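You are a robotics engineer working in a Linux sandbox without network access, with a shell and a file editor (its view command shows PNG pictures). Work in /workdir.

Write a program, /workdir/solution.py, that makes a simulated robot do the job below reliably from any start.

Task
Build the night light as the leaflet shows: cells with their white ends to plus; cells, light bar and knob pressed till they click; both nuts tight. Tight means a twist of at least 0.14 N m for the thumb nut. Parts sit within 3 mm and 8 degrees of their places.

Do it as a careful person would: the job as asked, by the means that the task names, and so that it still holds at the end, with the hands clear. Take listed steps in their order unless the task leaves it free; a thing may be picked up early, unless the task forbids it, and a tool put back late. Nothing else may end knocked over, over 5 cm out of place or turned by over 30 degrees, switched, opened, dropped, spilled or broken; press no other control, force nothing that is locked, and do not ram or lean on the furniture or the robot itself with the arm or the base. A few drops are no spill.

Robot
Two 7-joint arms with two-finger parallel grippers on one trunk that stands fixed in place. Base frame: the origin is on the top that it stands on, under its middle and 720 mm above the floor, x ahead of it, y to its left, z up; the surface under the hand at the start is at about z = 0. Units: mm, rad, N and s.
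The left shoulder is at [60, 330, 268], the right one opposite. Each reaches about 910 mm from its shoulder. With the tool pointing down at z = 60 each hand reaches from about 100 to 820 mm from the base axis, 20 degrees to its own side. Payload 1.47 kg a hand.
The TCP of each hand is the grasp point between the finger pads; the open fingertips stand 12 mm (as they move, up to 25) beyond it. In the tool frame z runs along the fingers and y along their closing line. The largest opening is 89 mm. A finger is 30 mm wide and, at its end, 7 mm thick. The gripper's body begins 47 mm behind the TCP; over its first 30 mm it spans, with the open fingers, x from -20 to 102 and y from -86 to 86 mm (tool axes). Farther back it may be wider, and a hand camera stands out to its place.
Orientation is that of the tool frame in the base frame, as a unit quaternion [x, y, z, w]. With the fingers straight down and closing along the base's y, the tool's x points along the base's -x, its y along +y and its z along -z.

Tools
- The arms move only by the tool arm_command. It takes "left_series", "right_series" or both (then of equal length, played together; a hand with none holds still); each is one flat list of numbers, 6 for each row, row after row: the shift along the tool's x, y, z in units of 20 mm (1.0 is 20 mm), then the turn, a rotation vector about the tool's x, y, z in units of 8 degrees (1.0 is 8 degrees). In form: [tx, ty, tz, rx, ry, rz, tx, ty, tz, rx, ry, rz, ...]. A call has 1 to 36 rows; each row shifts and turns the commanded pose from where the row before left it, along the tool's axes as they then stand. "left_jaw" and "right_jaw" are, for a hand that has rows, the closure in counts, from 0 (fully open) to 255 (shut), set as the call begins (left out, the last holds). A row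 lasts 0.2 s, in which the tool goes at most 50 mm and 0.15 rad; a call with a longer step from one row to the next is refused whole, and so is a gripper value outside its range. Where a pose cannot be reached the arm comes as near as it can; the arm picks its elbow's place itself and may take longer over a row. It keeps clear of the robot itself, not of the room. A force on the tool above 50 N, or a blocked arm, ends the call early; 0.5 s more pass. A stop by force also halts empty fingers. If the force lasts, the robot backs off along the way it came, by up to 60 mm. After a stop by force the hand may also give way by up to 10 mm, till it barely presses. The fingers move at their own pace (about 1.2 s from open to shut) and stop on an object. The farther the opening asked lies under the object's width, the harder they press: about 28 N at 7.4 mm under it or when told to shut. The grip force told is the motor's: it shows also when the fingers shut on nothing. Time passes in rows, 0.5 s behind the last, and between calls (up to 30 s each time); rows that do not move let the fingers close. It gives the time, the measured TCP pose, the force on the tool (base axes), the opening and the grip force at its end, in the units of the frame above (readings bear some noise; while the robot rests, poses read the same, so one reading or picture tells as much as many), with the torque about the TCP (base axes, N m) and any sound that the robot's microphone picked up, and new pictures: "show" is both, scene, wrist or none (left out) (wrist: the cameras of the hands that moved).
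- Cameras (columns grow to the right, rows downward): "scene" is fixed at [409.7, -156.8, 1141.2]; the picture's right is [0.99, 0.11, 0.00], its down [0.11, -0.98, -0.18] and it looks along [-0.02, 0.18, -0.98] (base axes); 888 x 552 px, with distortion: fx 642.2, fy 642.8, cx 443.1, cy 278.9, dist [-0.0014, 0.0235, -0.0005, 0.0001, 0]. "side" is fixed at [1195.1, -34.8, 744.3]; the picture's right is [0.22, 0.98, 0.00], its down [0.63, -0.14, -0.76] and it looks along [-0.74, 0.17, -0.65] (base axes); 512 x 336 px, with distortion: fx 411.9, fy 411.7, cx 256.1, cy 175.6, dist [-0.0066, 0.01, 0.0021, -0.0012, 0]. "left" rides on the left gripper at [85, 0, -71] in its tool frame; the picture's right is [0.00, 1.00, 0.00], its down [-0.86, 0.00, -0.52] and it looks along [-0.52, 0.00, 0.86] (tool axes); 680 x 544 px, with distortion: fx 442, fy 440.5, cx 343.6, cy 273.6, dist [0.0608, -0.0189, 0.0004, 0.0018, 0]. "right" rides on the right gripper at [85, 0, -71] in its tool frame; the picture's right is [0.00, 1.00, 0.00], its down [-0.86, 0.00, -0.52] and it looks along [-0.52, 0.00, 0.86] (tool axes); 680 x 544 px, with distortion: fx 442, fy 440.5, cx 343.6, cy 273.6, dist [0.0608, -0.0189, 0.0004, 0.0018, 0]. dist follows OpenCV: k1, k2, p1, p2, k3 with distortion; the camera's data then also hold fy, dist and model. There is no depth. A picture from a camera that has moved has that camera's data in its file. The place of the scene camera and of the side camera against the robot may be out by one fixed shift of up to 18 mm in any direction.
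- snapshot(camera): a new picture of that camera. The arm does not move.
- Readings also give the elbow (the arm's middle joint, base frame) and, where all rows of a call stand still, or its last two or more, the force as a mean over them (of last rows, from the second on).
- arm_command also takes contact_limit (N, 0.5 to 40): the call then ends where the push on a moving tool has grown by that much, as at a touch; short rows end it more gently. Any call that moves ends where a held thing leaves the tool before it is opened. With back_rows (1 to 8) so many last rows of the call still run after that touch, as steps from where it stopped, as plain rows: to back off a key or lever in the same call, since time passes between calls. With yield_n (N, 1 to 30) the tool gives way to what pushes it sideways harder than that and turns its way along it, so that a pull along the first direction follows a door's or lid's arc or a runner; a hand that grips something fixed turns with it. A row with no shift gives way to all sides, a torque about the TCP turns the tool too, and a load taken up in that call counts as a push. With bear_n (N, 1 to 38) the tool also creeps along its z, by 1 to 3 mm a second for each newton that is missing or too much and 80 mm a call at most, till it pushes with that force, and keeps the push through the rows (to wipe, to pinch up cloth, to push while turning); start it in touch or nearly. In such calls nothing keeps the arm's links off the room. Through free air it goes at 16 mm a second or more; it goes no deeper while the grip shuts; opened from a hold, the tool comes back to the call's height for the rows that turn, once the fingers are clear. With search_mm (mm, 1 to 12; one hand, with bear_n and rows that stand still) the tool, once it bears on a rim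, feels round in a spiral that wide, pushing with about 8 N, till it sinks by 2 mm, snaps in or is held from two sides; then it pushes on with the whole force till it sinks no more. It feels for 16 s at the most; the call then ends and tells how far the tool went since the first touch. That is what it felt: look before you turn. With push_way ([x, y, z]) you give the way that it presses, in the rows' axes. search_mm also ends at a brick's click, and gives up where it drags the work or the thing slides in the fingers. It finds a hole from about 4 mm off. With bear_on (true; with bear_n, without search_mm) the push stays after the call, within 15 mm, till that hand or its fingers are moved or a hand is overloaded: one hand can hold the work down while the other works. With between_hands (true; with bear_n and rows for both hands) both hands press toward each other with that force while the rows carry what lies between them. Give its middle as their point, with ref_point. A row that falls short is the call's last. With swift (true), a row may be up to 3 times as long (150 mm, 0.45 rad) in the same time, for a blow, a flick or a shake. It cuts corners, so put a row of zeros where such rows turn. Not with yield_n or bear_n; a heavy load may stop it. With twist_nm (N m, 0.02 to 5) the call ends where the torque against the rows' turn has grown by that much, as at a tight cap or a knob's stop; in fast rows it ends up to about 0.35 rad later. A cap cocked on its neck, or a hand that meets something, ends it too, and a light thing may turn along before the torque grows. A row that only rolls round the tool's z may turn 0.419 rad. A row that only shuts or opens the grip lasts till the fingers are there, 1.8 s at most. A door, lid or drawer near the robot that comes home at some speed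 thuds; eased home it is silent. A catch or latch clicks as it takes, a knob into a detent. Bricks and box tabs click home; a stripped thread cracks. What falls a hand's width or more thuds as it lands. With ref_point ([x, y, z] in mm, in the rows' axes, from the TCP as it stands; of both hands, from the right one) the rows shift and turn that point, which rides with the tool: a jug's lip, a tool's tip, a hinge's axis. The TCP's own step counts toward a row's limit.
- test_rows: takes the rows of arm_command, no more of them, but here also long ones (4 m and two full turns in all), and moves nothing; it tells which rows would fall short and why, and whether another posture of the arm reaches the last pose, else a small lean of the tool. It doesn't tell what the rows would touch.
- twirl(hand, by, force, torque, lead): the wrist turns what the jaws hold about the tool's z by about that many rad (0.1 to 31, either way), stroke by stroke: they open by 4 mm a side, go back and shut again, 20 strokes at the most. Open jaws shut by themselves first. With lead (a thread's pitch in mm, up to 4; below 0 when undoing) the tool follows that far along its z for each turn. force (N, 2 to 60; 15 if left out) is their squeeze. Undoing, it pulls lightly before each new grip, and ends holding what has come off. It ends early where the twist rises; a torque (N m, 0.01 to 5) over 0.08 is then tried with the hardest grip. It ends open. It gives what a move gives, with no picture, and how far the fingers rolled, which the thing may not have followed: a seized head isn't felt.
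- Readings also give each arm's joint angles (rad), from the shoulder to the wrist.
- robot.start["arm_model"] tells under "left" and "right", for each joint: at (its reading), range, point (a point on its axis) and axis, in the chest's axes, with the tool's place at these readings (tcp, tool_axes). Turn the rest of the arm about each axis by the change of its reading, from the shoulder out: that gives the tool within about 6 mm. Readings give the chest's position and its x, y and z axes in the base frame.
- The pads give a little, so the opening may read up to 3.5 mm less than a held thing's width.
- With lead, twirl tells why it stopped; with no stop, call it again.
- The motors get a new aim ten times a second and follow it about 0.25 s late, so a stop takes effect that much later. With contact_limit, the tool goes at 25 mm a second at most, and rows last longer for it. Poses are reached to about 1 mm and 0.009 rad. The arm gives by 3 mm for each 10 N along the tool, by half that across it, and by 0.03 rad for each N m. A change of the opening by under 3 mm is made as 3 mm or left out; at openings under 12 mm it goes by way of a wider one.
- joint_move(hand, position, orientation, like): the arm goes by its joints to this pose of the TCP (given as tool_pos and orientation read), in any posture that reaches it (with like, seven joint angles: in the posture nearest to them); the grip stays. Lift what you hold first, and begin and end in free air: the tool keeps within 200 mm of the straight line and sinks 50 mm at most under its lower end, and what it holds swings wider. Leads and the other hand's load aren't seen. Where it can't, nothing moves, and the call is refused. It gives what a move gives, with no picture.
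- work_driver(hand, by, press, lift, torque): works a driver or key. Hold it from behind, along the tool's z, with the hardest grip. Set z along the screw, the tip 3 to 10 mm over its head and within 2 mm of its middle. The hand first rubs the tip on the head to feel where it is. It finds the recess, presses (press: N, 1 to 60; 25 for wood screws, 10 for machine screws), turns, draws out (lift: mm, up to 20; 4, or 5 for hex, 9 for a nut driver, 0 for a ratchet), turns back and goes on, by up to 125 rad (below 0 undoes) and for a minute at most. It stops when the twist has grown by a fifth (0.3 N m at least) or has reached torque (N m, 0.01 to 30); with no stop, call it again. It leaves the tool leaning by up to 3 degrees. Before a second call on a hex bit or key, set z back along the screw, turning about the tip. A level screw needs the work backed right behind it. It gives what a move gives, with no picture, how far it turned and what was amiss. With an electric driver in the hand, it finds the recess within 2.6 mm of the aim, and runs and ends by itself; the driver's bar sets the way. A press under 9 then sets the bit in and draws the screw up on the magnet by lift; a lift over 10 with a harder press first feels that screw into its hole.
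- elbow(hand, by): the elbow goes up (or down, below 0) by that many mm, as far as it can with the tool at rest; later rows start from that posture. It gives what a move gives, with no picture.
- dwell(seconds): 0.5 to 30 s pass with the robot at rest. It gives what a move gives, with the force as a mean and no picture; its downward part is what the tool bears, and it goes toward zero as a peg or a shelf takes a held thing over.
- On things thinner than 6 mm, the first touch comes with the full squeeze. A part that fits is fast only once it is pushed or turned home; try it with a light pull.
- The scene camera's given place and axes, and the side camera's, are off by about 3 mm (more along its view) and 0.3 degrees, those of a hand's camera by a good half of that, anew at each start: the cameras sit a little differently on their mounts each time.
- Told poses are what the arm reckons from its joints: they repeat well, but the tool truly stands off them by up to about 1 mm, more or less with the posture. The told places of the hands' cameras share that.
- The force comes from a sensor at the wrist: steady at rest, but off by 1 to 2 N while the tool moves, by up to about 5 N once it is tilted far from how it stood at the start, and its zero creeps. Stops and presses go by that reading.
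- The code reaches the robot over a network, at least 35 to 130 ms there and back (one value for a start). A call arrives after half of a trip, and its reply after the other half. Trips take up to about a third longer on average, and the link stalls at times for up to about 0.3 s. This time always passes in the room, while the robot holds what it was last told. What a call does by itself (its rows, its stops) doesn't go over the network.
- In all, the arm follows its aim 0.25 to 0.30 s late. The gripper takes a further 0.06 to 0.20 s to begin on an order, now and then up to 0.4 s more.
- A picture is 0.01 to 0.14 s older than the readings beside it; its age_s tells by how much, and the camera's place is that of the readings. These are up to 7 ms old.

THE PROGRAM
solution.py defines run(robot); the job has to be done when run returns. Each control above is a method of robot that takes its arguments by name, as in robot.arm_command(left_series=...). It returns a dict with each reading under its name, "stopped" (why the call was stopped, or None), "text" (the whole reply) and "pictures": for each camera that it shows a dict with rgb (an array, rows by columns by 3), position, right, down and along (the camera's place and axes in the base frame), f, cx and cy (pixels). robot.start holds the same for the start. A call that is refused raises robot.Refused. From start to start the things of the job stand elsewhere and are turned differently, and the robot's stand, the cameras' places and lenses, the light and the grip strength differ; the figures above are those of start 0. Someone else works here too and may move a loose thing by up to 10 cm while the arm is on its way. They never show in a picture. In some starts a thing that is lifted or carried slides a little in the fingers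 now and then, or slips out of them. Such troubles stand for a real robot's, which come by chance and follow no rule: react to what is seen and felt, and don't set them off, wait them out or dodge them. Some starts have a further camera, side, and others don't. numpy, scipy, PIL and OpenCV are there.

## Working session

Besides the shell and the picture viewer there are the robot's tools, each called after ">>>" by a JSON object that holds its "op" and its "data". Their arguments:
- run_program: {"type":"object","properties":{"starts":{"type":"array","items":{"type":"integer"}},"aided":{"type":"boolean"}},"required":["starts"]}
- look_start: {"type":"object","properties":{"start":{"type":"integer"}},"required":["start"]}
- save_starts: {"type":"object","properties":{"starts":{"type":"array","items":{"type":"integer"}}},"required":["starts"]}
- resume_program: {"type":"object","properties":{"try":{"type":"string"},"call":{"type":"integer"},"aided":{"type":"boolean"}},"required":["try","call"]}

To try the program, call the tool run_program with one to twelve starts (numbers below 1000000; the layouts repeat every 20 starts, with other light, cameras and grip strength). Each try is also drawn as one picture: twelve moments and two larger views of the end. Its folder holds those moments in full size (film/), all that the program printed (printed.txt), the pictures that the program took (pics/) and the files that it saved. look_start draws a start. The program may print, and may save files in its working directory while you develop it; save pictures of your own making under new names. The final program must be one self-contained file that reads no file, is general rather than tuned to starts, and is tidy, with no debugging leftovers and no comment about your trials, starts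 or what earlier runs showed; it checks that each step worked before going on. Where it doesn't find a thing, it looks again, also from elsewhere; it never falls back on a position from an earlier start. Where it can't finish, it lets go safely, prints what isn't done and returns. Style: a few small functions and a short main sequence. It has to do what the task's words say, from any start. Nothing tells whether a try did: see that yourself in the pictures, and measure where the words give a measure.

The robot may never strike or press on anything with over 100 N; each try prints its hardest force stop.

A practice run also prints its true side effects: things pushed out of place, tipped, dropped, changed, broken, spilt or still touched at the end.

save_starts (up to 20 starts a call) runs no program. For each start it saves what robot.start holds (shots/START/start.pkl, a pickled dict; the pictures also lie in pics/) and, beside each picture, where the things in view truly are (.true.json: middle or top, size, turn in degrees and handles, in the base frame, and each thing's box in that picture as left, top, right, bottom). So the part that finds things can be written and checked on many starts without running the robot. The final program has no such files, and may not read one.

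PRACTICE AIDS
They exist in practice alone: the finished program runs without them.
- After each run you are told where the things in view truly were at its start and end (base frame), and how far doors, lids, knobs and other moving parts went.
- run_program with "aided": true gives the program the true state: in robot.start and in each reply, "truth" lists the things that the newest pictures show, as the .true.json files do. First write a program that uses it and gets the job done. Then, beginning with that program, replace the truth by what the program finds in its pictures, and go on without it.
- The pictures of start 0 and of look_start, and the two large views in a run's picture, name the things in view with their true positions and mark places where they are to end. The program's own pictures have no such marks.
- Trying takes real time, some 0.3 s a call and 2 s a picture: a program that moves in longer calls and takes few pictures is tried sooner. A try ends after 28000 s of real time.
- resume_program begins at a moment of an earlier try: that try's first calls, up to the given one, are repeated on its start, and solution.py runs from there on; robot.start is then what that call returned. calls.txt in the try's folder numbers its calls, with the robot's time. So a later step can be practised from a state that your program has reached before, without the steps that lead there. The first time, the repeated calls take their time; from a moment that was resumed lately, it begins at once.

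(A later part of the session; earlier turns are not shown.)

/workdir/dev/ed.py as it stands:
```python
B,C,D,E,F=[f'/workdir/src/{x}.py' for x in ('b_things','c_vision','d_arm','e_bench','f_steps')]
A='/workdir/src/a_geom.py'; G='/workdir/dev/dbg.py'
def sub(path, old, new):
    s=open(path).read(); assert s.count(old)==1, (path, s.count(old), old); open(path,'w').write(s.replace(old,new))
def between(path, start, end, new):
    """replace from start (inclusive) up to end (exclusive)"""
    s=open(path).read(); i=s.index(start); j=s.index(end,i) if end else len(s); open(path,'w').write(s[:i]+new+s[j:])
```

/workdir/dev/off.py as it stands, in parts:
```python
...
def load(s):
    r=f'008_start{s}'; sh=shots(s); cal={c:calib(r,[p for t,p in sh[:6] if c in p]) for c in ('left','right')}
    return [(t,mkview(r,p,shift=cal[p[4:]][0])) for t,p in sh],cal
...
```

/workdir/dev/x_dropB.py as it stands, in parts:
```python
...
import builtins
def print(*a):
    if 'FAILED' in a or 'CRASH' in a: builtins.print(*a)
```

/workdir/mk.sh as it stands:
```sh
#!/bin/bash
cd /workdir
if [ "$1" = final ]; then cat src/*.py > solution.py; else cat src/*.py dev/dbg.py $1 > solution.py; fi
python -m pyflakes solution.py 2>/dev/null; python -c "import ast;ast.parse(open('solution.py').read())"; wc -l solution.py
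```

>>> {"op": "run_program", "data": {"starts": [121,122,123,125,127,129,136,139], "aided": true}}

```text
start 121: the program crashed; ended at 7 s after 3 calls; force stops 0; side effects: none; picture: runs/018_start121/film.png
truly, at the start (base frame, mm): slotted cover middle [413.0, 87.0, 29.0], turned -100.0 degrees; forest panel middle [580.0, 305.0, 38.0], turned 90.0 degrees; mountain panel middle [495.0, 305.0, 52.0], turned 90.0 degrees; sun panel middle [408.0, 305.0, 68.0], turned 90.0 degrees; battery cell middle [477.0, -242.0, 7.0], turned 126.0 degrees; battery cell middle [529.0, -143.0, 17.0], turned 178.0 degrees; light bar middle [551.0, -51.0, 21.0], turned 162.0 degrees; thumb nut middle [440.0, -145.0, 29.0], turned 90.0 degrees; thumb nut middle [440.0, -80.0, 29.0], turned 90.0 degrees; dimmer knob middle [331.0, -103.0, 18.0], turned 8.0 degrees; night light leaflet middle [172.0, -12.0, 133.0], turned 94.0 degrees; night light kit board middle [490.0, 100.0, 14.0], turned 90.0 degrees; night light base middle [520.0, 100.0, 39.0], turned 90.0 degrees
truly, at the end (base frame, mm): slotted cover middle [413.0, 87.0, 29.0], turned -100.0 degrees; forest panel middle [580.0, 305.0, 38.0], turned 90.0 degrees; mountain panel middle [495.0, 305.0, 52.0], turned 90.0 degrees; sun panel middle [408.0, 305.0, 68.0], turned 90.0 degrees; battery cell middle [477.0, -242.0, 7.0], turned 126.0 degrees; battery cell middle [529.0, -143.0, 17.0], turned 178.0 degrees; light bar middle [551.0, -51.0, 21.0], turned 162.0 degrees; thumb nut middle [440.0, -145.0, 29.0], turned 90.0 degrees; thumb nut middle [440.0, -80.0, 29.0], turned 90.0 degrees; dimmer knob middle [331.0, -103.0, 18.0], turned 8.0 degrees; night light leaflet middle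 [172.0, -12.0, 133.0], turned 94.0 degrees; night light base middle [520.0, 100.0, 39.0], turned 90.0 degrees; night light kit board middle [490.0, 100.0, 14.0], turned 90.0 degrees
Traceback (most recent call last):
  File "solution.py", line 1493, in run
    try: _run(_Robot(robot))
         ~~~~^^^^^^^^^^^^^^^
  File "solution.py", line 1402, in run
    bench.take_stock()
    ~~~~~~~~~~~~~~~~^^
  File "solution.py", line 883, in take_stock
    views += self.survey(turn)
             ~~~~~~~~~~~^^^^^^
  File "solution.py", line 871, in survey
    own.append(self.look_from(arm, tool))
               ~~~~~~~~~~~~~~^^^^^^^^^^^
  File "solution.py", line 859, in look_from
    self.travel(arm, tool)
    ~~~~~~~~~~~^^^^^^^^^^^
  File "solution.py", line 854, in travel
    self.park()
    ~~~~~~~~~^^
  File "solution.py", line 848, in park
    self.follow(self.out, self.out.parking)
    ~~~~~~~~~~~^^^^^^^^^^^^^^^^^^^^^^^^^^^^
  File "solution.py", line 1451, in w
    if m: _log(m + (f' ({dt:.0f} cpu)' if dt > 3 else ''))
          ~~~~^^^^^^^^^^^^^^^^^^^^^^^^^^^^^^^^^^^^^^^^^^^^
  File "solution.py", line 1421, in _log
    def _log(*a): print(f"#{_S['calls']} {_S['clock']:.0f}s", *a, file=_LOG)
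                  ~~~~~^^^^^^^^^^^^^^^^^^^^^^^^^^^^^^^^^^^^^^^^^^^^^^^^^^^^^
TypeError: print() got an unexpected keyword argument 'file'

During handling of the above exception, another exception occurred:

Traceback (most recent call last):
  File "solution.py", line 1495, in run
    _log(_tb.format_exc()); print('CRASH', _tb.format_exc()[-300:])
    ~~~~^^^^^^^^^^^^^^^^^^
  File "solution.py", line 1421, in _log
    def _log(*a): print(f"#{_S['calls']} {_S['clock']:.0f}s", *a, file=_LOG)
                  ~~~~~^^^^^^^^^^^^^^^^^^^^^^^^^^^^^^^^^^^^^^^^^^^^^^^^^^^^^
TypeError: print() got an unexpected keyword argument 'file'

start 122: the program crashed; ended at 9 s after 4 calls; force stops 0; side effects: none; picture: runs/018_start122/film.png
truly, at the start (base frame, mm): slotted cover middle [359.0, 115.0, 29.0], turned -123.0 degrees; forest panel middle [626.0, 88.0, 38.0], turned 45.0 degrees; mountain panel middle [566.0, 148.0, 52.0], turned 45.0 degrees; sun panel middle [505.0, 210.0, 68.0], turned 45.0 degrees; battery cell middle [194.0, -252.0, 7.0], turned -152.0 degrees; battery cell middle [83.0, -167.0, 7.0], turned 137.0 degrees; light bar middle [329.0, -254.0, 20.0], turned -11.0 degrees; thumb nut middle [209.0, -131.0, 29.0], turned 45.0 degrees; thumb nut middle [255.0, -85.0, 29.0], turned 45.0 degrees; dimmer knob middle [425.0, -226.0, 12.0], turned -166.0 degrees; night light base middle [438.0, -14.0, 39.0], turned 45.0 degrees; night light kit board middle [417.0, 7.0, 14.0], turned 45.0 degrees; night light leaflet middle [257.0, 278.0, 133.0], turned 44.0 degrees
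truly, at the end (base frame, mm): slotted cover middle [359.0, 115.0, 29.0], turned -123.0 degrees; forest panel middle [626.0, 88.0, 38.0], turned 45.0 degrees; mountain panel middle [566.0, 148.0, 52.0], turned 45.0 degrees; sun panel middle [505.0, 210.0, 68.0], turned 45.0 degrees; battery cell middle [194.0, -252.0, 7.0], turned -152.0 degrees; battery cell middle [83.0, -167.0, 7.0], turned 137.0 degrees; light bar middle [329.0, -254.0, 20.0], turned -11.0 degrees; thumb nut middle [209.0, -131.0, 29.0], turned 45.0 degrees; thumb nut middle [255.0, -85.0, 29.0], turned 45.0 degrees; dimmer knob middle [425.0, -226.0, 12.0], turned -166.0 degrees; night light leaflet middle [257.0, 278.0, 133.0], turned 44.0 degrees
Traceback (most recent call last):
  File "solution.py", line 1493, in run
    try: _run(_Robot(robot))
         ~~~~^^^^^^^^^^^^^^^
  File "solution.py", line 1402, in run
    bench.take_stock()
    ~~~~~~~~~~~~~~~~^^
  File "solution.py", line 883, in take_stock
    views += self.survey(turn)
             ~~~~~~~~~~~^^^^^^
  File "solution.py", line 871, in survey
    own.append(self.look_from(arm, tool))
               ~~~~~~~~~~~~~~^^^^^^^^^^^
  File "solution.py", line 859, in look_from
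    self.travel(arm, tool)
    ~~~~~~~~~~~^^^^^^^^^^^
  File "solution.py", line 854, in travel
    self.park()
    ~~~~~~~~~^^
  File "solution.py", line 848, in park
    self.follow(self.out, self.out.parking)
    ~~~~~~~~~~~^^^^^^^^^^^^^^^^^^^^^^^^^^^^
  File "solution.py", line 1451, in w
    if m: _log(m + (f' ({dt:.0f} cpu)' if dt > 3 else ''))
          ~~~~^^^^^^^^^^^^^^^^^^^^^^^^^^^^^^^^^^^^^^^^^^^^
  File "solution.py", line 1421, in _log
    def _log(*a): print(f"#{_S['calls']} {_S['clock']:.0f}s", *a, file=_LOG)
                  ~~~~~^^^^^^^^^^^^^^^^^^^^^^^^^^^^^^^^^^^^^^^^^^^^^^^^^^^^^
TypeError: print() got an unexpected keyword argument 'file'

During handling of the above exception, another exception occurred:

Traceback (most recent call last):
  File "solution.py", line 1495, in run
    _log(_tb.format_exc()); print('CRASH', _tb.format_exc()[-300:])
    ~~~~^^^^^^^^^^^^^^^^^^
  File "solution.py", line 1421, in _log
    def _log(*a): print(f"#{_S['calls']} {_S['clock']:.0f}s", *a, file=_LOG)
                  ~~~~~^^^^^^^^^^^^^^^^^^^^^^^^^^^^^^^^^^^^^^^^^^^^^^^^^^^^^
TypeError: print() got an unexpected keyword argument 'file'

start 123: the program crashed; ended at 8 s after 3 calls; force stops 0; side effects: none; picture: runs/018_start123/film.png
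truly, at the start (base frame, mm): slotted cover middle [343.0, 81.0, 29.0], turned 45.0 degrees; forest panel middle [626.0, 88.0, 38.0], turned 45.0 degrees; mountain panel middle [566.0, 148.0, 52.0], turned 45.0 degrees; sun panel middle [505.0, 210.0, 68.0], turned 45.0 degrees; battery cell middle [177.0, -214.0, 7.0], turned 84.0 degrees; battery cell middle [161.0, -85.0, 17.0], turned -24.0 degrees; light bar middle [311.0, -249.0, 20.0], turned -137.0 degrees; thumb nut middle [209.0, -131.0, 29.0], turned 45.0 degrees; thumb nut middle [255.0, -85.0, 29.0], turned 45.0 degrees; dimmer knob middle [496.0, -132.0, 18.0], turned -64.0 degrees; night light base middle [438.0, -14.0, 39.0], turned 45.0 degrees; night light kit board middle [417.0, 7.0, 14.0], turned 45.0 degrees; night light leaflet middle [255.0, 277.0, 133.0], turned 42.0 degrees
truly, at the end (base frame, mm): slotted cover middle [343.0, 81.0, 29.0], turned 45.0 degrees; forest panel middle [626.0, 88.0, 38.0], turned 45.0 degrees; mountain panel middle [566.0, 148.0, 52.0], turned 45.0 degrees; sun panel middle [505.0, 210.0, 68.0], turned 45.0 degrees; battery cell middle [177.0, -214.0, 7.0], turned 84.0 degrees; battery cell middle [161.0, -85.0, 17.0], turned -24.0 degrees; light bar middle [311.0, -249.0, 20.0], turned -137.0 degrees; thumb nut middle [209.0, -131.0, 29.0], turned 45.0 degrees; thumb nut middle [255.0, -85.0, 29.0], turned 45.0 degrees; dimmer knob middle [496.0, -132.0, 18.0], turned -64.0 degrees; night light leaflet middle [255.0, 277.0, 133.0], turned 42.0 degrees
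Traceback (most recent call last):
  File "solution.py", line 1493, in run
    try: _run(_Robot(robot))
         ~~~~^^^^^^^^^^^^^^^
  File "solution.py", line 1402, in run
    bench.take_stock()
    ~~~~~~~~~~~~~~~~^^
  File "solution.py", line 883, in take_stock
    views += self.survey(turn)
             ~~~~~~~~~~~^^^^^^
  File "solution.py", line 871, in survey
    own.append(self.look_from(arm, tool))
               ~~~~~~~~~~~~~~^^^^^^^^^^^
  File "solution.py", line 859, in look_from
    self.travel(arm, tool)
    ~~~~~~~~~~~^^^^^^^^^^^
  File "solution.py", line 854, in travel
    self.park()
    ~~~~~~~~~^^
  File "solution.py", line 848, in park
    self.follow(self.out, self.out.parking)
    ~~~~~~~~~~~^^^^^^^^^^^^^^^^^^^^^^^^^^^^
  File "solution.py", line 1451, in w
    if m: _log(m + (f' ({dt:.0f} cpu)' if dt > 3 else ''))
          ~~~~^^^^^^^^^^^^^^^^^^^^^^^^^^^^^^^^^^^^^^^^^^^^
  File "solution.py", line 1421, in _log
    def _log(*a): print(f"#{_S['calls']} {_S['clock']:.0f}s", *a, file=_LOG)
                  ~~~~~^^^^^^^^^^^^^^^^^^^^^^^^^^^^^^^^^^^^^^^^^^^^^^^^^^^^^
TypeError: print() got an unexpected keyword argument 'file'

During handling of the above exception, another exception occurred:

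Traceback (most recent call last):
  File "solution.py", line 1495, in run
    _log(_tb.format_exc()); print('CRASH', _tb.format_exc()[-300:])
    ~~~~^^^^^^^^^^^^^^^^^^
  File "solution.py", line 1421, in _log
    def _log(*a): print(f"#{_S['calls']} {_S['clock']:.0f}s", *a, file=_LOG)
                  ~~~~~^^^^^^^^^^^^^^^^^^^^^^^^^^^^^^^^^^^^^^^^^^^^^^^^^^^^^
TypeError: print() got an unexpected keyword argument 'file'

start 125: the program crashed; ended at 9 s after 4 calls; force stops 0; side effects: none; picture: runs/018_start125/film.png
truly, at the start (base frame, mm): slotted cover middle [367.0, 35.0, 29.0], turned 106.0 degrees; forest panel middle [580.0, 205.0, 38.0], turned 90.0 degrees; mountain panel middle [495.0, 205.0, 52.0], turned 90.0 degrees; sun panel middle [410.0, 205.0, 68.0], turned 90.0 degrees; battery cell middle [527.0, -338.0, 7.0], turned -25.0 degrees; battery cell middle [380.0, -164.0, 17.0], turned -35.0 degrees; light bar middle [535.0, -162.0, 19.0], turned -169.0 degrees; thumb nut middle [440.0, -245.0, 29.0], turned 90.0 degrees; thumb nut middle [440.0, -180.0, 29.0], turned 90.0 degrees; dimmer knob middle [663.0, -213.0, 11.0], turned -98.0 degrees; night light base middle [520.0, 0.0, 39.0], turned 90.0 degrees; night light kit board middle [490.0, 0.0, 14.0], turned 90.0 degrees; night light leaflet middle [181.0, -31.0, 133.0], turned 94.0 degrees
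truly, at the end (base frame, mm): slotted cover middle [367.0, 35.0, 29.0], turned 106.0 degrees; forest panel middle [580.0, 205.0, 38.0], turned 90.0 degrees; mountain panel middle [495.0, 205.0, 52.0], turned 90.0 degrees; sun panel middle [410.0, 205.0, 68.0], turned 90.0 degrees; battery cell middle [527.0, -338.0, 7.0], turned -25.0 degrees; battery cell middle [380.0, -164.0, 17.0], turned -35.0 degrees; light bar middle [535.0, -162.0, 19.0], turned -169.0 degrees; thumb nut middle [440.0, -245.0, 29.0], turned 90.0 degrees; thumb nut middle [440.0, -180.0, 29.0], turned 90.0 degrees; dimmer knob middle [663.0, -213.0, 11.0], turned -98.0 degrees; night light leaflet middle [181.0, -31.0, 133.0], turned 94.0 degrees; night light base middle [520.0, 0.0, 39.0], turned 90.0 degrees; night light kit board middle [490.0, 0.0, 14.0], turned 90.0 degrees
Traceback (most recent call last):
  File "solution.py", line 1493, in run
    try: _run(_Robot(robot))
         ~~~~^^^^^^^^^^^^^^^
  File "solution.py", line 1402, in run
    bench.take_stock()
    ~~~~~~~~~~~~~~~~^^
  File "solution.py", line 883, in take_stock
    views += self.survey(turn)
             ~~~~~~~~~~~^^^^^^
  File "solution.py", line 871, in survey
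    own.append(self.look_from(arm, tool))
               ~~~~~~~~~~~~~~^^^^^^^^^^^
  File "solution.py", line 859, in look_from
    self.travel(arm, tool)
    ~~~~~~~~~~~^^^^^^^^^^^
  File "solution.py", line 854, in travel
    self.park()
    ~~~~~~~~~^^
  File "solution.py", line 848, in park
    self.follow(self.out, self.out.parking)
    ~~~~~~~~~~~^^^^^^^^^^^^^^^^^^^^^^^^^^^^
  File "solution.py", line 1451, in w
    if m: _log(m + (f' ({dt:.0f} cpu)' if dt > 3 else ''))
          ~~~~^^^^^^^^^^^^^^^^^^^^^^^^^^^^^^^^^^^^^^^^^^^^
  File "solution.py", line 1421, in _log
    def _log(*a): print(f"#{_S['calls']} {_S['clock']:.0f}s", *a, file=_LOG)
                  ~~~~~^^^^^^^^^^^^^^^^^^^^^^^^^^^^^^^^^^^^^^^^^^^^^^^^^^^^^
TypeError: print() got an unexpected keyword argument 'file'

During handling of the above exception, another exception occurred:

Traceback (most recent call last):
  File "solution.py", line 1495, in run
    _log(_tb.format_exc()); print('CRASH', _tb.format_exc()[-300:])
    ~~~~^^^^^^^^^^^^^^^^^^
  File "solution.py", line 1421, in _log
    def _log(*a): print(f"#{_S['calls']} {_S['clock']:.0f}s", *a, file=_LOG)
                  ~~~~~^^^^^^^^^^^^^^^^^^^^^^^^^^^^^^^^^^^^^^^^^^^^^^^^^^^^^
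TypeError: print() got an unexpected keyword argument 'file'

start 127: the program crashed; ended at 9 s after 4 calls; force stops 0; side effects: none; picture: runs/018_start127/film.png
truly, at the start (base frame, mm): slotted cover middle [374.0, -31.0, 29.0], turned 68.0 degrees; forest panel middle [580.0, 205.0, 38.0], turned 90.0 degrees; mountain panel middle [495.0, 205.0, 52.0], turned 90.0 degrees; sun panel middle [408.0, 205.0, 68.0], turned 90.0 degrees; battery cell middle [468.0, -343.0, 7.0], turned -154.0 degrees; battery cell middle [365.0, -216.0, 17.0], turned -77.0 degrees; light bar middle [613.0, -155.0, 18.0], turned -86.0 degrees; thumb nut middle [440.0, -245.0, 29.0], turned 90.0 degrees; thumb nut middle [440.0, -180.0, 29.0], turned 90.0 degrees; dimmer knob middle [553.0, -208.0, 18.0], turned -80.0 degrees; night light base middle [520.0, 0.0, 39.0], turned 90.0 degrees; night light kit board middle [490.0, 0.0, 14.0], turned 90.0 degrees; night light leaflet middle [176.0, -37.0, 133.0], turned 89.0 degrees
truly, at the end (base frame, mm): slotted cover middle [374.0, -31.0, 29.0], turned 68.0 degrees; forest panel middle [580.0, 205.0, 38.0], turned 90.0 degrees; mountain panel middle [495.0, 205.0, 52.0], turned 90.0 degrees; sun panel middle [408.0, 205.0, 68.0], turned 90.0 degrees; battery cell middle [468.0, -343.0, 7.0], turned -154.0 degrees; battery cell middle [365.0, -216.0, 17.0], turned -77.0 degrees; light bar middle [613.0, -155.0, 18.0], turned -86.0 degrees; thumb nut middle [440.0, -245.0, 29.0], turned 90.0 degrees; thumb nut middle [440.0, -180.0, 29.0], turned 90.0 degrees; dimmer knob middle [553.0, -208.0, 18.0], turned -80.0 degrees; night light leaflet middle [176.0, -37.0, 133.0], turned 89.0 degrees
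Traceback (most recent call last):
  File "solution.py", line 1493, in run
    try: _run(_Robot(robot))
         ~~~~^^^^^^^^^^^^^^^
  File "solution.py", line 1402, in run
    bench.take_stock()
    ~~~~~~~~~~~~~~~~^^
  File "solution.py", line 883, in take_stock
    views += self.survey(turn)
             ~~~~~~~~~~~^^^^^^
  File "solution.py", line 871, in survey
    own.append(self.look_from(arm, tool))
               ~~~~~~~~~~~~~~^^^^^^^^^^^
  File "solution.py", line 859, in look_from
    self.travel(arm, tool)
    ~~~~~~~~~~~^^^^^^^^^^^
  File "solution.py", line 854, in travel
    self.park()
    ~~~~~~~~~^^
  File "solution.py", line 848, in park
    self.follow(self.out, self.out.parking)
    ~~~~~~~~~~~^^^^^^^^^^^^^^^^^^^^^^^^^^^^
  File "solution.py", line 1451, in w
    if m: _log(m + (f' ({dt:.0f} cpu)' if dt > 3 else ''))
          ~~~~^^^^^^^^^^^^^^^^^^^^^^^^^^^^^^^^^^^^^^^^^^^^
  File "solution.py", line 1421, in _log
    def _log(*a): print(f"#{_S['calls']} {_S['clock']:.0f}s", *a, file=_LOG)
                  ~~~~~^^^^^^^^^^^^^^^^^^^^^^^^^^^^^^^^^^^^^^^^^^^^^^^^^^^^^
TypeError: print() got an unexpected keyword argument 'file'

During handling of the above exception, another exception occurred:

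Traceback (most recent call last):
  File "solution.py", line 1495, in run
    _log(_tb.format_exc()); print('CRASH', _tb.format_exc()[-300:])
    ~~~~^^^^^^^^^^^^^^^^^^
  File "solution.py", line 1421, in _log
    def _log(*a): print(f"#{_S['calls']} {_S['clock']:.0f}s", *a, file=_LOG)
                  ~~~~~^^^^^^^^^^^^^^^^^^^^^^^^^^^^^^^^^^^^^^^^^^^^^^^^^^^^^
TypeError: print() got an unexpected keyword argument 'file'

start 129: the program crashed; ended at 7 s after 3 calls; force stops 0; side effects: none; picture: runs/018_start129/film.png
truly, at the start (base frame, mm): slotted cover middle [385.0, 0.0, 29.0], turned 90.0 degrees; forest panel middle [580.0, 205.0, 38.0], turned 90.0 degrees; mountain panel middle [495.0, 205.0, 52.0], turned 90.0 degrees; sun panel middle [408.0, 205.0, 68.0], turned 90.0 degrees; battery cell middle [479.0, -324.0, 7.0], turned -148.0 degrees; battery cell middle [381.0, -307.0, 15.0], turned 98.0 degrees; light bar middle [627.0, -160.0, 17.0], turned -78.0 degrees; thumb nut middle [440.0, -245.0, 29.0], turned 90.0 degrees; thumb nut middle [440.0, -180.0, 29.0], turned 90.0 degrees; dimmer knob middle [567.0, -272.0, 18.0], turned 157.0 degrees; night light leaflet middle [204.0, 33.0, 133.0], turned 87.0 degrees; night light kit board middle [490.0, 0.0, 14.0], turned 90.0 degrees; night light base middle [520.0, 0.0, 39.0], turned 90.0 degrees
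truly, at the end (base frame, mm): slotted cover middle [385.0, 0.0, 29.0], turned 90.0 degrees; forest panel middle [580.0, 205.0, 38.0], turned 90.0 degrees; mountain panel middle [495.0, 205.0, 52.0], turned 90.0 degrees; sun panel middle [408.0, 205.0, 68.0], turned 90.0 degrees; battery cell middle [479.0, -324.0, 7.0], turned -148.0 degrees; battery cell middle [381.0, -307.0, 15.0], turned 98.0 degrees; light bar middle [627.0, -160.0, 17.0], turned -78.0 degrees; thumb nut middle [440.0, -245.0, 29.0], turned 90.0 degrees; thumb nut middle [440.0, -180.0, 29.0], turned 90.0 degrees; dimmer knob middle [567.0, -272.0, 18.0], turned 157.0 degrees; night light leaflet middle [204.0, 33.0, 133.0], turned 87.0 degrees; night light base middle [520.0, 0.0, 39.0], turned 90.0 degrees; night light kit board middle [490.0, 0.0, 14.0], turned 90.0 degrees
Traceback (most recent call last):
  File "solution.py", line 1493, in run
    try: _run(_Robot(robot))
         ~~~~^^^^^^^^^^^^^^^
  File "solution.py", line 1402, in run
    bench.take_stock()
    ~~~~~~~~~~~~~~~~^^
  File "solution.py", line 883, in take_stock
    views += self.survey(turn)
             ~~~~~~~~~~~^^^^^^
  File "solution.py", line 871, in survey
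    own.append(self.look_from(arm, tool))
               ~~~~~~~~~~~~~~^^^^^^^^^^^
  File "solution.py", line 859, in look_from
    self.travel(arm, tool)
    ~~~~~~~~~~~^^^^^^^^^^^
  File "solution.py", line 854, in travel
    self.park()
    ~~~~~~~~~^^
  File "solution.py", line 848, in park
    self.follow(self.out, self.out.parking)
    ~~~~~~~~~~~^^^^^^^^^^^^^^^^^^^^^^^^^^^^
  File "solution.py", line 1451, in w
    if m: _log(m + (f' ({dt:.0f} cpu)' if dt > 3 else ''))
          ~~~~^^^^^^^^^^^^^^^^^^^^^^^^^^^^^^^^^^^^^^^^^^^^
  File "solution.py", line 1421, in _log
    def _log(*a): print(f"#{_S['calls']} {_S['clock']:.0f}s", *a, file=_LOG)
                  ~~~~~^^^^^^^^^^^^^^^^^^^^^^^^^^^^^^^^^^^^^^^^^^^^^^^^^^^^^
TypeError: print() got an unexpected keyword argument 'file'

During handling of the above exception, another exception occurred:

Traceback (most recent call last):
  File "solution.py", line 1495, in run
    _log(_tb.format_exc()); print('CRASH', _tb.format_exc()[-300:])
    ~~~~^^^^^^^^^^^^^^^^^^
  File "solution.py", line 1421, in _log
    def _log(*a): print(f"#{_S['calls']} {_S['clock']:.0f}s", *a, file=_LOG)
                  ~~~~~^^^^^^^^^^^^^^^^^^^^^^^^^^^^^^^^^^^^^^^^^^^^^^^^^^^^^
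TypeError: print() got an unexpected keyword argument 'file'

start 136: the program crashed; ended at 8 s after 3 calls; force stops 0; side effects: none; picture: runs/018_start136/film.png
truly, at the start (base frame, mm): slotted cover middle [325.0, 99.0, 29.0], turned -126.0 degrees; forest panel middle [661.0, 124.0, 38.0], turned 45.0 degrees; mountain panel middle [601.0, 184.0, 52.0], turned 45.0 degrees; sun panel middle [540.0, 245.0, 68.0], turned 45.0 degrees; battery cell middle [193.0, -170.0, 7.0], turned -106.0 degrees; battery cell middle [610.0, 95.0, 17.0], turned -48.0 degrees; light bar middle [342.0, -199.0, 20.0], turned -112.0 degrees; thumb nut middle [244.0, -95.0, 29.0], turned 45.0 degrees; thumb nut middle [290.0, -49.0, 29.0], turned 45.0 degrees; dimmer knob middle [276.0, -122.0, 18.0], turned 124.0 degrees; night light leaflet middle [279.0, 298.0, 133.0], turned 46.0 degrees; night light kit board middle [453.0, 42.0, 14.0], turned 45.0 degrees; night light base middle [474.0, 21.0, 39.0], turned 45.0 degrees
truly, at the end (base frame, mm): slotted cover middle [325.0, 99.0, 29.0], turned -126.0 degrees; forest panel middle [661.0, 124.0, 38.0], turned 45.0 degrees; mountain panel middle [601.0, 184.0, 52.0], turned 45.0 degrees; sun panel middle [540.0, 245.0, 68.0], turned 45.0 degrees; battery cell middle [193.0, -170.0, 7.0], turned -106.0 degrees; battery cell middle [610.0, 95.0, 17.0], turned -48.0 degrees; light bar middle [342.0, -199.0, 20.0], turned -112.0 degrees; thumb nut middle [244.0, -95.0, 29.0], turned 45.0 degrees; thumb nut middle [290.0, -49.0, 29.0], turned 45.0 degrees; dimmer knob middle [276.0, -122.0, 18.0], turned 124.0 degrees; night light leaflet middle [279.0, 298.0, 133.0], turned 46.0 degrees
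Traceback (most recent call last):
  File "solution.py", line 1493, in run
    try: _run(_Robot(robot))
         ~~~~^^^^^^^^^^^^^^^
  File "solution.py", line 1402, in run
    bench.take_stock()
    ~~~~~~~~~~~~~~~~^^
  File "solution.py", line 883, in take_stock
    views += self.survey(turn)
             ~~~~~~~~~~~^^^^^^
  File "solution.py", line 871, in survey
    own.append(self.look_from(arm, tool))
               ~~~~~~~~~~~~~~^^^^^^^^^^^
  File "solution.py", line 859, in look_from
    self.travel(arm, tool)
    ~~~~~~~~~~~^^^^^^^^^^^
  File "solution.py", line 854, in travel
    self.park()
    ~~~~~~~~~^^
  File "solution.py", line 848, in park
    self.follow(self.out, self.out.parking)
    ~~~~~~~~~~~^^^^^^^^^^^^^^^^^^^^^^^^^^^^
  File "solution.py", line 1451, in w
    if m: _log(m + (f' ({dt:.0f} cpu)' if dt > 3 else ''))
          ~~~~^^^^^^^^^^^^^^^^^^^^^^^^^^^^^^^^^^^^^^^^^^^^
  File "solution.py", line 1421, in _log
    def _log(*a): print(f"#{_S['calls']} {_S['clock']:.0f}s", *a, file=_LOG)
                  ~~~~~^^^^^^^^^^^^^^^^^^^^^^^^^^^^^^^^^^^^^^^^^^^^^^^^^^^^^
TypeError: print() got an unexpected keyword argument 'file'

During handling of the above exception, another exception occurred:

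Traceback (most recent call last):
  File "solution.py", line 1495, in run
    _log(_tb.format_exc()); print('CRASH', _tb.format_exc()[-300:])
    ~~~~^^^^^^^^^^^^^^^^^^
  File "solution.py", line 1421, in _log
    def _log(*a): print(f"#{_S['calls']} {_S['clock']:.0f}s", *a, file=_LOG)
                  ~~~~~^^^^^^^^^^^^^^^^^^^^^^^^^^^^^^^^^^^^^^^^^^^^^^^^^^^^^
TypeError: print() got an unexpected keyword argument 'file'

start 139: the program crashed; ended at 8 s after 3 calls; force stops 0; side effects: none; picture: runs/018_start139/film.png
truly, at the start (base frame, mm): slotted cover middle [382.0, 75.0, 29.0], turned 67.0 degrees; forest panel middle [580.0, 305.0, 38.0], turned 90.0 degrees; mountain panel middle [495.0, 305.0, 52.0], turned 90.0 degrees; sun panel middle [408.0, 305.0, 68.0], turned 90.0 degrees; battery cell middle [536.0, -238.0, 7.0], turned -1.0 degrees; battery cell middle [356.0, -122.0, 17.0], turned 80.0 degrees; light bar middle [584.0, -152.0, 20.0], turned -25.0 degrees; thumb nut middle [440.0, -145.0, 29.0], turned 90.0 degrees; thumb nut middle [440.0, -80.0, 29.0], turned 90.0 degrees; dimmer knob middle [640.0, -56.0, 18.0], turned -38.0 degrees; night light base middle [520.0, 100.0, 39.0], turned 90.0 degrees; night light kit board middle [490.0, 100.0, 14.0], turned 90.0 degrees; night light leaflet middle [190.0, 43.0, 133.0], turned 86.0 degrees
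truly, at the end (base frame, mm): slotted cover middle [382.0, 75.0, 29.0], turned 67.0 degrees; forest panel middle [580.0, 305.0, 38.0], turned 90.0 degrees; mountain panel middle [495.0, 305.0, 52.0], turned 90.0 degrees; sun panel middle [408.0, 305.0, 68.0], turned 90.0 degrees; battery cell middle [536.0, -238.0, 7.0], turned -1.0 degrees; battery cell middle [356.0, -122.0, 17.0], turned 80.0 degrees; light bar middle [584.0, -152.0, 20.0], turned -25.0 degrees; thumb nut middle [440.0, -145.0, 29.0], turned 90.0 degrees; thumb nut middle [440.0, -80.0, 29.0], turned 90.0 degrees; dimmer knob middle [640.0, -56.0, 18.0], turned -38.0 degrees; night light leaflet middle [190.0, 43.0, 133.0], turned 86.0 degrees
Traceback (most recent call last):
  File "solution.py", line 1493, in run
    try: _run(_Robot(robot))
         ~~~~^^^^^^^^^^^^^^^
  File "solution.py", line 1402, in run
    bench.take_stock()
    ~~~~~~~~~~~~~~~~^^
  File "solution.py", line 883, in take_stock
    views += self.survey(turn)
             ~~~~~~~~~~~^^^^^^
  File "solution.py", line 871, in survey
    own.append(self.look_from(arm, tool))
               ~~~~~~~~~~~~~~^^^^^^^^^^^
  File "solution.py", line 859, in look_from
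    self.travel(arm, tool)
    ~~~~~~~~~~~^^^^^^^^^^^
  File "solution.py", line 854, in travel
    self.park()
    ~~~~~~~~~^^
  File "solution.py", line 848, in park
    self.follow(self.out, self.out.parking)
    ~~~~~~~~~~~^^^^^^^^^^^^^^^^^^^^^^^^^^^^
  File "solution.py", line 1451, in w
    if m: _log(m + (f' ({dt:.0f} cpu)' if dt > 3 else ''))
          ~~~~^^^^^^^^^^^^^^^^^^^^^^^^^^^^^^^^^^^^^^^^^^^^
  File "solution.py", line 1421, in _log
    def _log(*a): print(f"#{_S['calls']} {_S['clock']:.0f}s", *a, file=_LOG)
                  ~~~~~^^^^^^^^^^^^^^^^^^^^^^^^^^^^^^^^^^^^^^^^^^^^^^^^^^^^^
TypeError: print() got an unexpected keyword argument 'file'

During handling of the above exception, another exception occurred:

Traceback (most recent call last):
  File "solution.py", line 1495, in run
    _log(_tb.format_exc()); print('CRASH', _tb.format_exc()[-300:])
    ~~~~^^^^^^^^^^^^^^^^^^
  File "solution.py", line 1421, in _log
    def _log(*a): print(f"#{_S['calls']} {_S['clock']:.0f}s", *a, file=_LOG)
                  ~~~~~^^^^^^^^^^^^^^^^^^^^^^^^^^^^^^^^^^^^^^^^^^^^^^^^^^^^^
TypeError: print() got an unexpected keyword argument 'file'
```

```bash
cd /workdir; sed -i 's/^def print(\*a):/def print(*a, **k):/; s/    if .FAILED. in a or .CRASH. in a: builtins.print(\*a)/    if k or "FAILED" in a or "CRASH" in a: builtins.print(*a, **k)/' dev/x_dropB.py
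cat > dev/smoke.py <<'EOF'
import pickle, runpy, os, sys
os.makedirs('/tmp/smoke',exist_ok=True); os.chdir('/tmp/smoke')
class R:
    class Refused(Exception): pass
    start=pickle.load(open('/workdir/shots/1/start.pkl','rb')); n=0
    def __getattr__(s,name):
        def call(**k):
            s.n+=1
            if s.n>4: print('smoke ok'); sys.stdout.flush(); os._exit(0)
            return {**s.start,'stopped':None,'text':''}
        return call
runpy.run_path('/workdir/solution.py')['run'](R())
EOF
echo 'python dev/smoke.py 2>&1 | tail -3' >> mk.sh; ./mk.sh dev/x_dropB.py; rm -rf runs/018_*
```

```text
1524 solution.py
smoke ok
```

>>> {"op": "run_program", "data": {"starts": [121,122,123,125,127,129,136,139], "aided": true}}

```text
start 121: the program ran to its end; ended at 2342 s after 1274 calls; force stops 0; side effects: nl cell1 on the floor; picture: runs/019_start121/film.png
truly, at the start (base frame, mm): slotted cover middle [413.0, 87.0, 29.0], turned -100.0 degrees; forest panel middle [580.0, 305.0, 38.0], turned 90.0 degrees; mountain panel middle [495.0, 305.0, 52.0], turned 90.0 degrees; sun panel middle [408.0, 305.0, 68.0], turned 90.0 degrees; battery cell middle [477.0, -242.0, 7.0], turned 126.0 degrees; battery cell middle [529.0, -143.0, 17.0], turned 178.0 degrees; light bar middle [551.0, -51.0, 21.0], turned 162.0 degrees; thumb nut middle [440.0, -145.0, 29.0], turned 90.0 degrees; thumb nut middle [440.0, -80.0, 29.0], turned 90.0 degrees; dimmer knob middle [331.0, -103.0, 18.0], turned 8.0 degrees; night light leaflet middle [172.0, -12.0, 133.0], turned 94.0 degrees; night light kit board middle [490.0, 100.0, 14.0], turned 90.0 degrees; night light base middle [520.0, 100.0, 39.0], turned 90.0 degrees
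truly, at the end (base frame, mm): slotted cover middle [501.0, 102.0, 39.0], turned -90.0 degrees; forest panel middle [535.0, 154.0, 47.0], turned 88.0 degrees; mountain panel middle [501.0, 102.0, 91.0], turned 90.0 degrees; sun panel middle [398.0, 577.0, 2.0], turned 178.0 degrees; battery cell middle [477.0, -242.0, 7.0], turned 126.0 degrees; battery cell middle [798.0, 70.0, -713.0], turned 90.0 degrees; light bar middle [501.0, 101.0, 40.0], turned 90.0 degrees; thumb nut middle [440.0, -145.0, 29.0], turned 90.0 degrees; thumb nut middle [501.0, 186.0, 65.0], turned 152.0 degrees; dimmer knob middle [549.0, 101.0, 31.0], turned 102.0 degrees
FAILED the cell could not be put in its place
FAILED the thumb nut could not be put in its place
FAILED the forest panel could not be put in its place
FAILED the sun panel could not be put in its place

start 122: the program ran to its end; ended at 2624 s after 1454 calls; force stops 0; side effects: nl knob on the floor; picture: runs/019_start122/film.png
truly, at the start (base frame, mm): slotted cover middle [359.0, 115.0, 29.0], turned -123.0 degrees; forest panel middle [626.0, 88.0, 38.0], turned 45.0 degrees; mountain panel middle [566.0, 148.0, 52.0], turned 45.0 degrees; sun panel middle [505.0, 210.0, 68.0], turned 45.0 degrees; battery cell middle [194.0, -252.0, 7.0], turned -152.0 degrees; battery cell middle [83.0, -167.0, 7.0], turned 137.0 degrees; light bar middle [329.0, -254.0, 20.0], turned -11.0 degrees; thumb nut middle [209.0, -131.0, 29.0], turned 45.0 degrees; thumb nut middle [255.0, -85.0, 29.0], turned 45.0 degrees; dimmer knob middle [425.0, -226.0, 12.0], turned -166.0 degrees; night light base middle [438.0, -14.0, 39.0], turned 45.0 degrees; night light kit board middle [417.0, 7.0, 14.0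], turned 45.0 degrees; night light leaflet middle [257.0, 278.0, 133.0], turned 44.0 degrees
truly, at the end (base frame, mm): slotted cover middle [389.0, -40.0, 42.0], turned 174.0 degrees; forest panel middle [388.0, -48.0, 82.0], turned 174.0 degrees; mountain panel middle [390.0, -30.0, 94.0], turned 174.0 degrees; sun panel middle [503.0, 206.0, 60.0], turned 57.0 degrees; battery cell middle [418.0, -43.0, 34.0], turned -6.0 degrees; battery cell middle [83.0, -167.0, 7.0], turned 137.0 degrees; light bar middle [390.0, -212.0, 17.0], turned 24.0 degrees; thumb nut middle [209.0, -131.0, 29.0], turned 45.0 degrees; thumb nut middle [291.0, 49.0, 17.0], turned -145.0 degrees; dimmer knob middle [665.0, -582.0, -712.0], turned 152.0 degrees; night light leaflet middle [257.0, 278.0, 133.0], turned 44.0 degrees
FAILED the light bar could not be put in its place
FAILED the thumb nut could not be put in its place
FAILED the knob could not be put in its place
FAILED the sun panel could not be put in its place

start 123: the program ran to its end; ended at 1657 s after 889 calls; force stops 0; side effects: none; picture: runs/019_start123/film.png
truly, at the start (base frame, mm): slotted cover middle [343.0, 81.0, 29.0], turned 45.0 degrees; forest panel middle [626.0, 88.0, 38.0], turned 45.0 degrees; mountain panel middle [566.0, 148.0, 52.0], turned 45.0 degrees; sun panel middle [505.0, 210.0, 68.0], turned 45.0 degrees; battery cell middle [177.0, -214.0, 7.0], turned 84.0 degrees; battery cell middle [161.0, -85.0, 17.0], turned -24.0 degrees; light bar middle [311.0, -249.0, 20.0], turned -137.0 degrees; thumb nut middle [209.0, -131.0, 29.0], turned 45.0 degrees; thumb nut middle [255.0, -85.0, 29.0], turned 45.0 degrees; dimmer knob middle [496.0, -132.0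, 18.0], turned -64.0 degrees; night light base middle [438.0, -14.0, 39.0], turned 45.0 degrees; night light kit board middle [417.0, 7.0, 14.0], turned 45.0 degrees; night light leaflet middle [255.0, 277.0, 133.0], turned 42.0 degrees
truly, at the end (base frame, mm): slotted cover middle [438.0, -17.0, 39.0], turned 34.0 degrees; forest panel middle [447.0, -30.0, 77.0], turned 34.0 degrees; mountain panel middle [439.0, -17.0, 91.0], turned 34.0 degrees; sun panel middle [430.0, -5.0, 108.0], turned -146.0 degrees; battery cell middle [177.0, -214.0, 7.0], turned 84.0 degrees; battery cell middle [462.0, -1.0, 31.0], turned 34.0 degrees; light bar middle [438.0, -17.0, 40.0], turned -146.0 degrees; thumb nut middle [209.0, -131.0, 29.0], turned 45.0 degrees; thumb nut middle [365.0, -45.0, 65.0], turned 47.0 degrees; dimmer knob middle [465.0, -57.0, 31.0], turned -137.0 degrees; night light leaflet middle [256.0, 273.0, 133.0], turned 43.0 degrees
FAILED the thumb nut could not be put in its place

start 125: the program ran to its end; ended at 893 s after 514 calls; force stops 0; side effects: none; picture: runs/019_start125/film.png
truly, at the start (base frame, mm): slotted cover middle [367.0, 35.0, 29.0], turned 106.0 degrees; forest panel middle [580.0, 205.0, 38.0], turned 90.0 degrees; mountain panel middle [495.0, 205.0, 52.0], turned 90.0 degrees; sun panel middle [410.0, 205.0, 68.0], turned 90.0 degrees; battery cell middle [527.0, -338.0, 7.0], turned -25.0 degrees; battery cell middle [380.0, -164.0, 17.0], turned -35.0 degrees; light bar middle [535.0, -162.0, 19.0], turned -169.0 degrees; thumb nut middle [440.0, -245.0, 29.0], turned 90.0 degrees; thumb nut middle [440.0, -180.0, 29.0], turned 90.0 degrees; dimmer knob middle [663.0, -213.0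, 11.0], turned -98.0 degrees; night light base middle [520.0, 0.0, 39.0], turned 90.0 degrees; night light kit board middle [490.0, 0.0, 14.0], turned 90.0 degrees; night light leaflet middle [181.0, -31.0, 133.0], turned 94.0 degrees
truly, at the end (base frame, mm): slotted cover middle [338.0, -42.0, 39.0], turned 87.0 degrees; forest panel middle [580.0, 205.0, 38.0], turned 90.0 degrees; mountain panel middle [495.0, 205.0, 52.0], turned 90.0 degrees; sun panel middle [410.0, 205.0, 68.0], turned 90.0 degrees; battery cell middle [527.0, -338.0, 7.0], turned -25.0 degrees; battery cell middle [406.0, -15.0, 31.0], turned 88.0 degrees; light bar middle [405.0, -44.0, 40.0], turned 88.0 degrees; thumb nut middle [440.0, -245.0, 29.0], turned 90.0 degrees; thumb nut middle [440.0, -180.0, 29.0], turned 90.0 degrees; dimmer knob middle [663.0, -213.0, 11.0], turned -98.0 degrees
FAILED the cover could not be put in its place

start 127: the program ran to its end; ended at 1695 s after 915 calls; force stops 0; side effects: none; picture: runs/019_start127/film.png
truly, at the start (base frame, mm): slotted cover middle [374.0, -31.0, 29.0], turned 68.0 degrees; forest panel middle [580.0, 205.0, 38.0], turned 90.0 degrees; mountain panel middle [495.0, 205.0, 52.0], turned 90.0 degrees; sun panel middle [408.0, 205.0, 68.0], turned 90.0 degrees; battery cell middle [468.0, -343.0, 7.0], turned -154.0 degrees; battery cell middle [365.0, -216.0, 17.0], turned -77.0 degrees; light bar middle [613.0, -155.0, 18.0], turned -86.0 degrees; thumb nut middle [440.0, -245.0, 29.0], turned 90.0 degrees; thumb nut middle [440.0, -180.0, 29.0], turned 90.0 degrees; dimmer knob middle [553.0, -208.0, 18.0], turned -80.0 degrees; night light base middle [520.0, 0.0, 39.0], turned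 90.0 degrees; night light kit board middle [490.0, 0.0, 14.0], turned 90.0 degrees; night light leaflet middle [176.0, -37.0, 133.0], turned 89.0 degrees
truly, at the end (base frame, mm): slotted cover middle [499.0, -1.0, 39.0], turned 91.0 degrees; forest panel middle [514.0, -1.0, 77.0], turned 91.0 degrees; mountain panel middle [499.0, -1.0, 91.0], turned 91.0 degrees; sun panel middle [484.0, -1.0, 108.0], turned -89.0 degrees; battery cell middle [468.0, -343.0, 7.0], turned -154.0 degrees; battery cell middle [498.0, 28.0, 31.0], turned 91.0 degrees; light bar middle [498.0, -1.0, 40.0], turned 91.0 degrees; thumb nut middle [497.0, 83.0, 70.0], turned -25.0 degrees; thumb nut middle [440.0, -180.0, 29.0], turned 90.0 degrees; dimmer knob middle [546.0, 0.0, 31.0], turned -97.0 degrees

start 129: the program ran to its end; ended at 1530 s after 955 calls; force stops 0; side effects: none; picture: runs/019_start129/film.png
truly, at the start (base frame, mm): slotted cover middle [385.0, 0.0, 29.0], turned 90.0 degrees; forest panel middle [580.0, 205.0, 38.0], turned 90.0 degrees; mountain panel middle [495.0, 205.0, 52.0], turned 90.0 degrees; sun panel middle [408.0, 205.0, 68.0], turned 90.0 degrees; battery cell middle [479.0, -324.0, 7.0], turned -148.0 degrees; battery cell middle [381.0, -307.0, 15.0], turned 98.0 degrees; light bar middle [627.0, -160.0, 17.0], turned -78.0 degrees; thumb nut middle [440.0, -245.0, 29.0], turned 90.0 degrees; thumb nut middle [440.0, -180.0, 29.0], turned 90.0 degrees; dimmer knob middle [567.0, -272.0, 18.0], turned 157.0 degrees; night light leaflet middle [204.0, 33.0, 133.0], turned 87.0 degrees; night light kit board middle [490.0, 0.0, 14.0], turned 90.0 degrees; night light base middle [520.0, 0.0, 39.0],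 turned 90.0 degrees
truly, at the end (base frame, mm): slotted cover middle [397.0, 15.0, 29.0], turned 94.0 degrees; forest panel middle [580.0, 205.0, 38.0], turned 90.0 degrees; mountain panel middle [495.0, 205.0, 52.0], turned 90.0 degrees; sun panel middle [410.0, 205.0, 68.0], turned 90.0 degrees; battery cell middle [479.0, -324.0, 7.0], turned -148.0 degrees; battery cell middle [299.0, -569.0, 7.0], turned 166.0 degrees; light bar middle [493.0, -2.0, 40.0], turned -90.0 degrees; thumb nut middle [441.0, -245.0, 29.0], turned 90.0 degrees; thumb nut middle [440.0, -180.0, 29.0], turned 90.0 degrees; dimmer knob middle [567.0, -272.0, 18.0], turned 157.0 degrees
FAILED the cell could not be put in its place
FAILED the cover could not be put in its place

start 136: the program ran to its end; ended at 2256 s after 1218 calls; force stops 0; side effects: nl cell1 on the floor; picture: runs/019_start136/film.png
truly, at the start (base frame, mm): slotted cover middle [325.0, 99.0, 29.0], turned -126.0 degrees; forest panel middle [661.0, 124.0, 38.0], turned 45.0 degrees; mountain panel middle [601.0, 184.0, 52.0], turned 45.0 degrees; sun panel middle [540.0, 245.0, 68.0], turned 45.0 degrees; battery cell middle [193.0, -170.0, 7.0], turned -106.0 degrees; battery cell middle [610.0, 95.0, 17.0], turned -48.0 degrees; light bar middle [342.0, -199.0, 20.0], turned -112.0 degrees; thumb nut middle [244.0, -95.0, 29.0], turned 45.0 degrees; thumb nut middle [290.0, -49.0, 29.0], turned 45.0 degrees; dimmer knob middle [276.0, -122.0, 18.0], turned 124.0 degrees; night light leaflet middle [279.0, 298.0, 133.0], turned 46.0 degrees; night light kit board middle [453.0, 42.0, 14.0], turned 45.0 degrees; night light base middle [474.0, 21.0, 39.0], turned 45.0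 degrees
truly, at the end (base frame, mm): slotted cover middle [462.0, 38.0, 39.0], turned -135.0 degrees; forest panel middle [472.0, 27.0, 77.0], turned 45.0 degrees; mountain panel middle [462.0, 38.0, 91.0], turned 44.0 degrees; sun panel middle [451.0, 49.0, 108.0], turned 44.0 degrees; battery cell middle [193.0, -170.0, 7.0], turned -106.0 degrees; battery cell middle [513.0, -201.0, -713.0], turned -5.0 degrees; light bar middle [461.0, 37.0, 40.0], turned 45.0 degrees; thumb nut middle [514.0, 89.0, 70.0], turned 162.0 degrees; thumb nut middle [289.0, -50.0, 29.0], turned 42.0 degrees; dimmer knob middle [495.0, 3.0, 31.0], turned -147.0 degrees; night light leaflet middle [279.0, 298.0, 133.0], turned 46.0 degrees
FAILED the cell could not be put in its place
FAILED the thumb nut could not be put in its place

start 139: the program ran to its end; ended at 751 s after 433 calls; force stops 0; side effects: none; picture: runs/019_start139/film.png
truly, at the start (base frame, mm): slotted cover middle [382.0, 75.0, 29.0], turned 67.0 degrees; forest panel middle [580.0, 305.0, 38.0], turned 90.0 degrees; mountain panel middle [495.0, 305.0, 52.0], turned 90.0 degrees; sun panel middle [408.0, 305.0, 68.0], turned 90.0 degrees; battery cell middle [536.0, -238.0, 7.0], turned -1.0 degrees; battery cell middle [356.0, -122.0, 17.0], turned 80.0 degrees; light bar middle [584.0, -152.0, 20.0], turned -25.0 degrees; thumb nut middle [440.0, -145.0, 29.0], turned 90.0 degrees; thumb nut middle [440.0, -80.0, 29.0], turned 90.0 degrees; dimmer knob middle [640.0, -56.0, 18.0], turned -38.0 degrees; night light base middle [520.0, 100.0, 39.0], turned 90.0 degrees; night light kit board middle [490.0, 100.0, 14.0], turned 90.0 degrees; night light leaflet middle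 [190.0, 43.0, 133.0], turned 86.0 degrees
truly, at the end (base frame, mm): slotted cover middle [416.0, 64.0, 39.0], turned 104.0 degrees; forest panel middle [580.0, 305.0, 38.0], turned 90.0 degrees; mountain panel middle [495.0, 305.0, 52.0], turned 90.0 degrees; sun panel middle [408.0, 305.0, 68.0], turned 90.0 degrees; battery cell middle [536.0, -238.0, 7.0], turned -1.0 degrees; battery cell middle [502.0, 130.0, 31.0], turned 90.0 degrees; light bar middle [502.0, 101.0, 40.0], turned -90.0 degrees; thumb nut middle [440.0, -145.0, 29.0], turned 90.0 degrees; thumb nut middle [440.0, -80.0, 29.0], turned 90.0 degrees; dimmer knob middle [640.0, -56.0, 18.0], turned -38.0 degrees
FAILED the cover could not be put in its place
```

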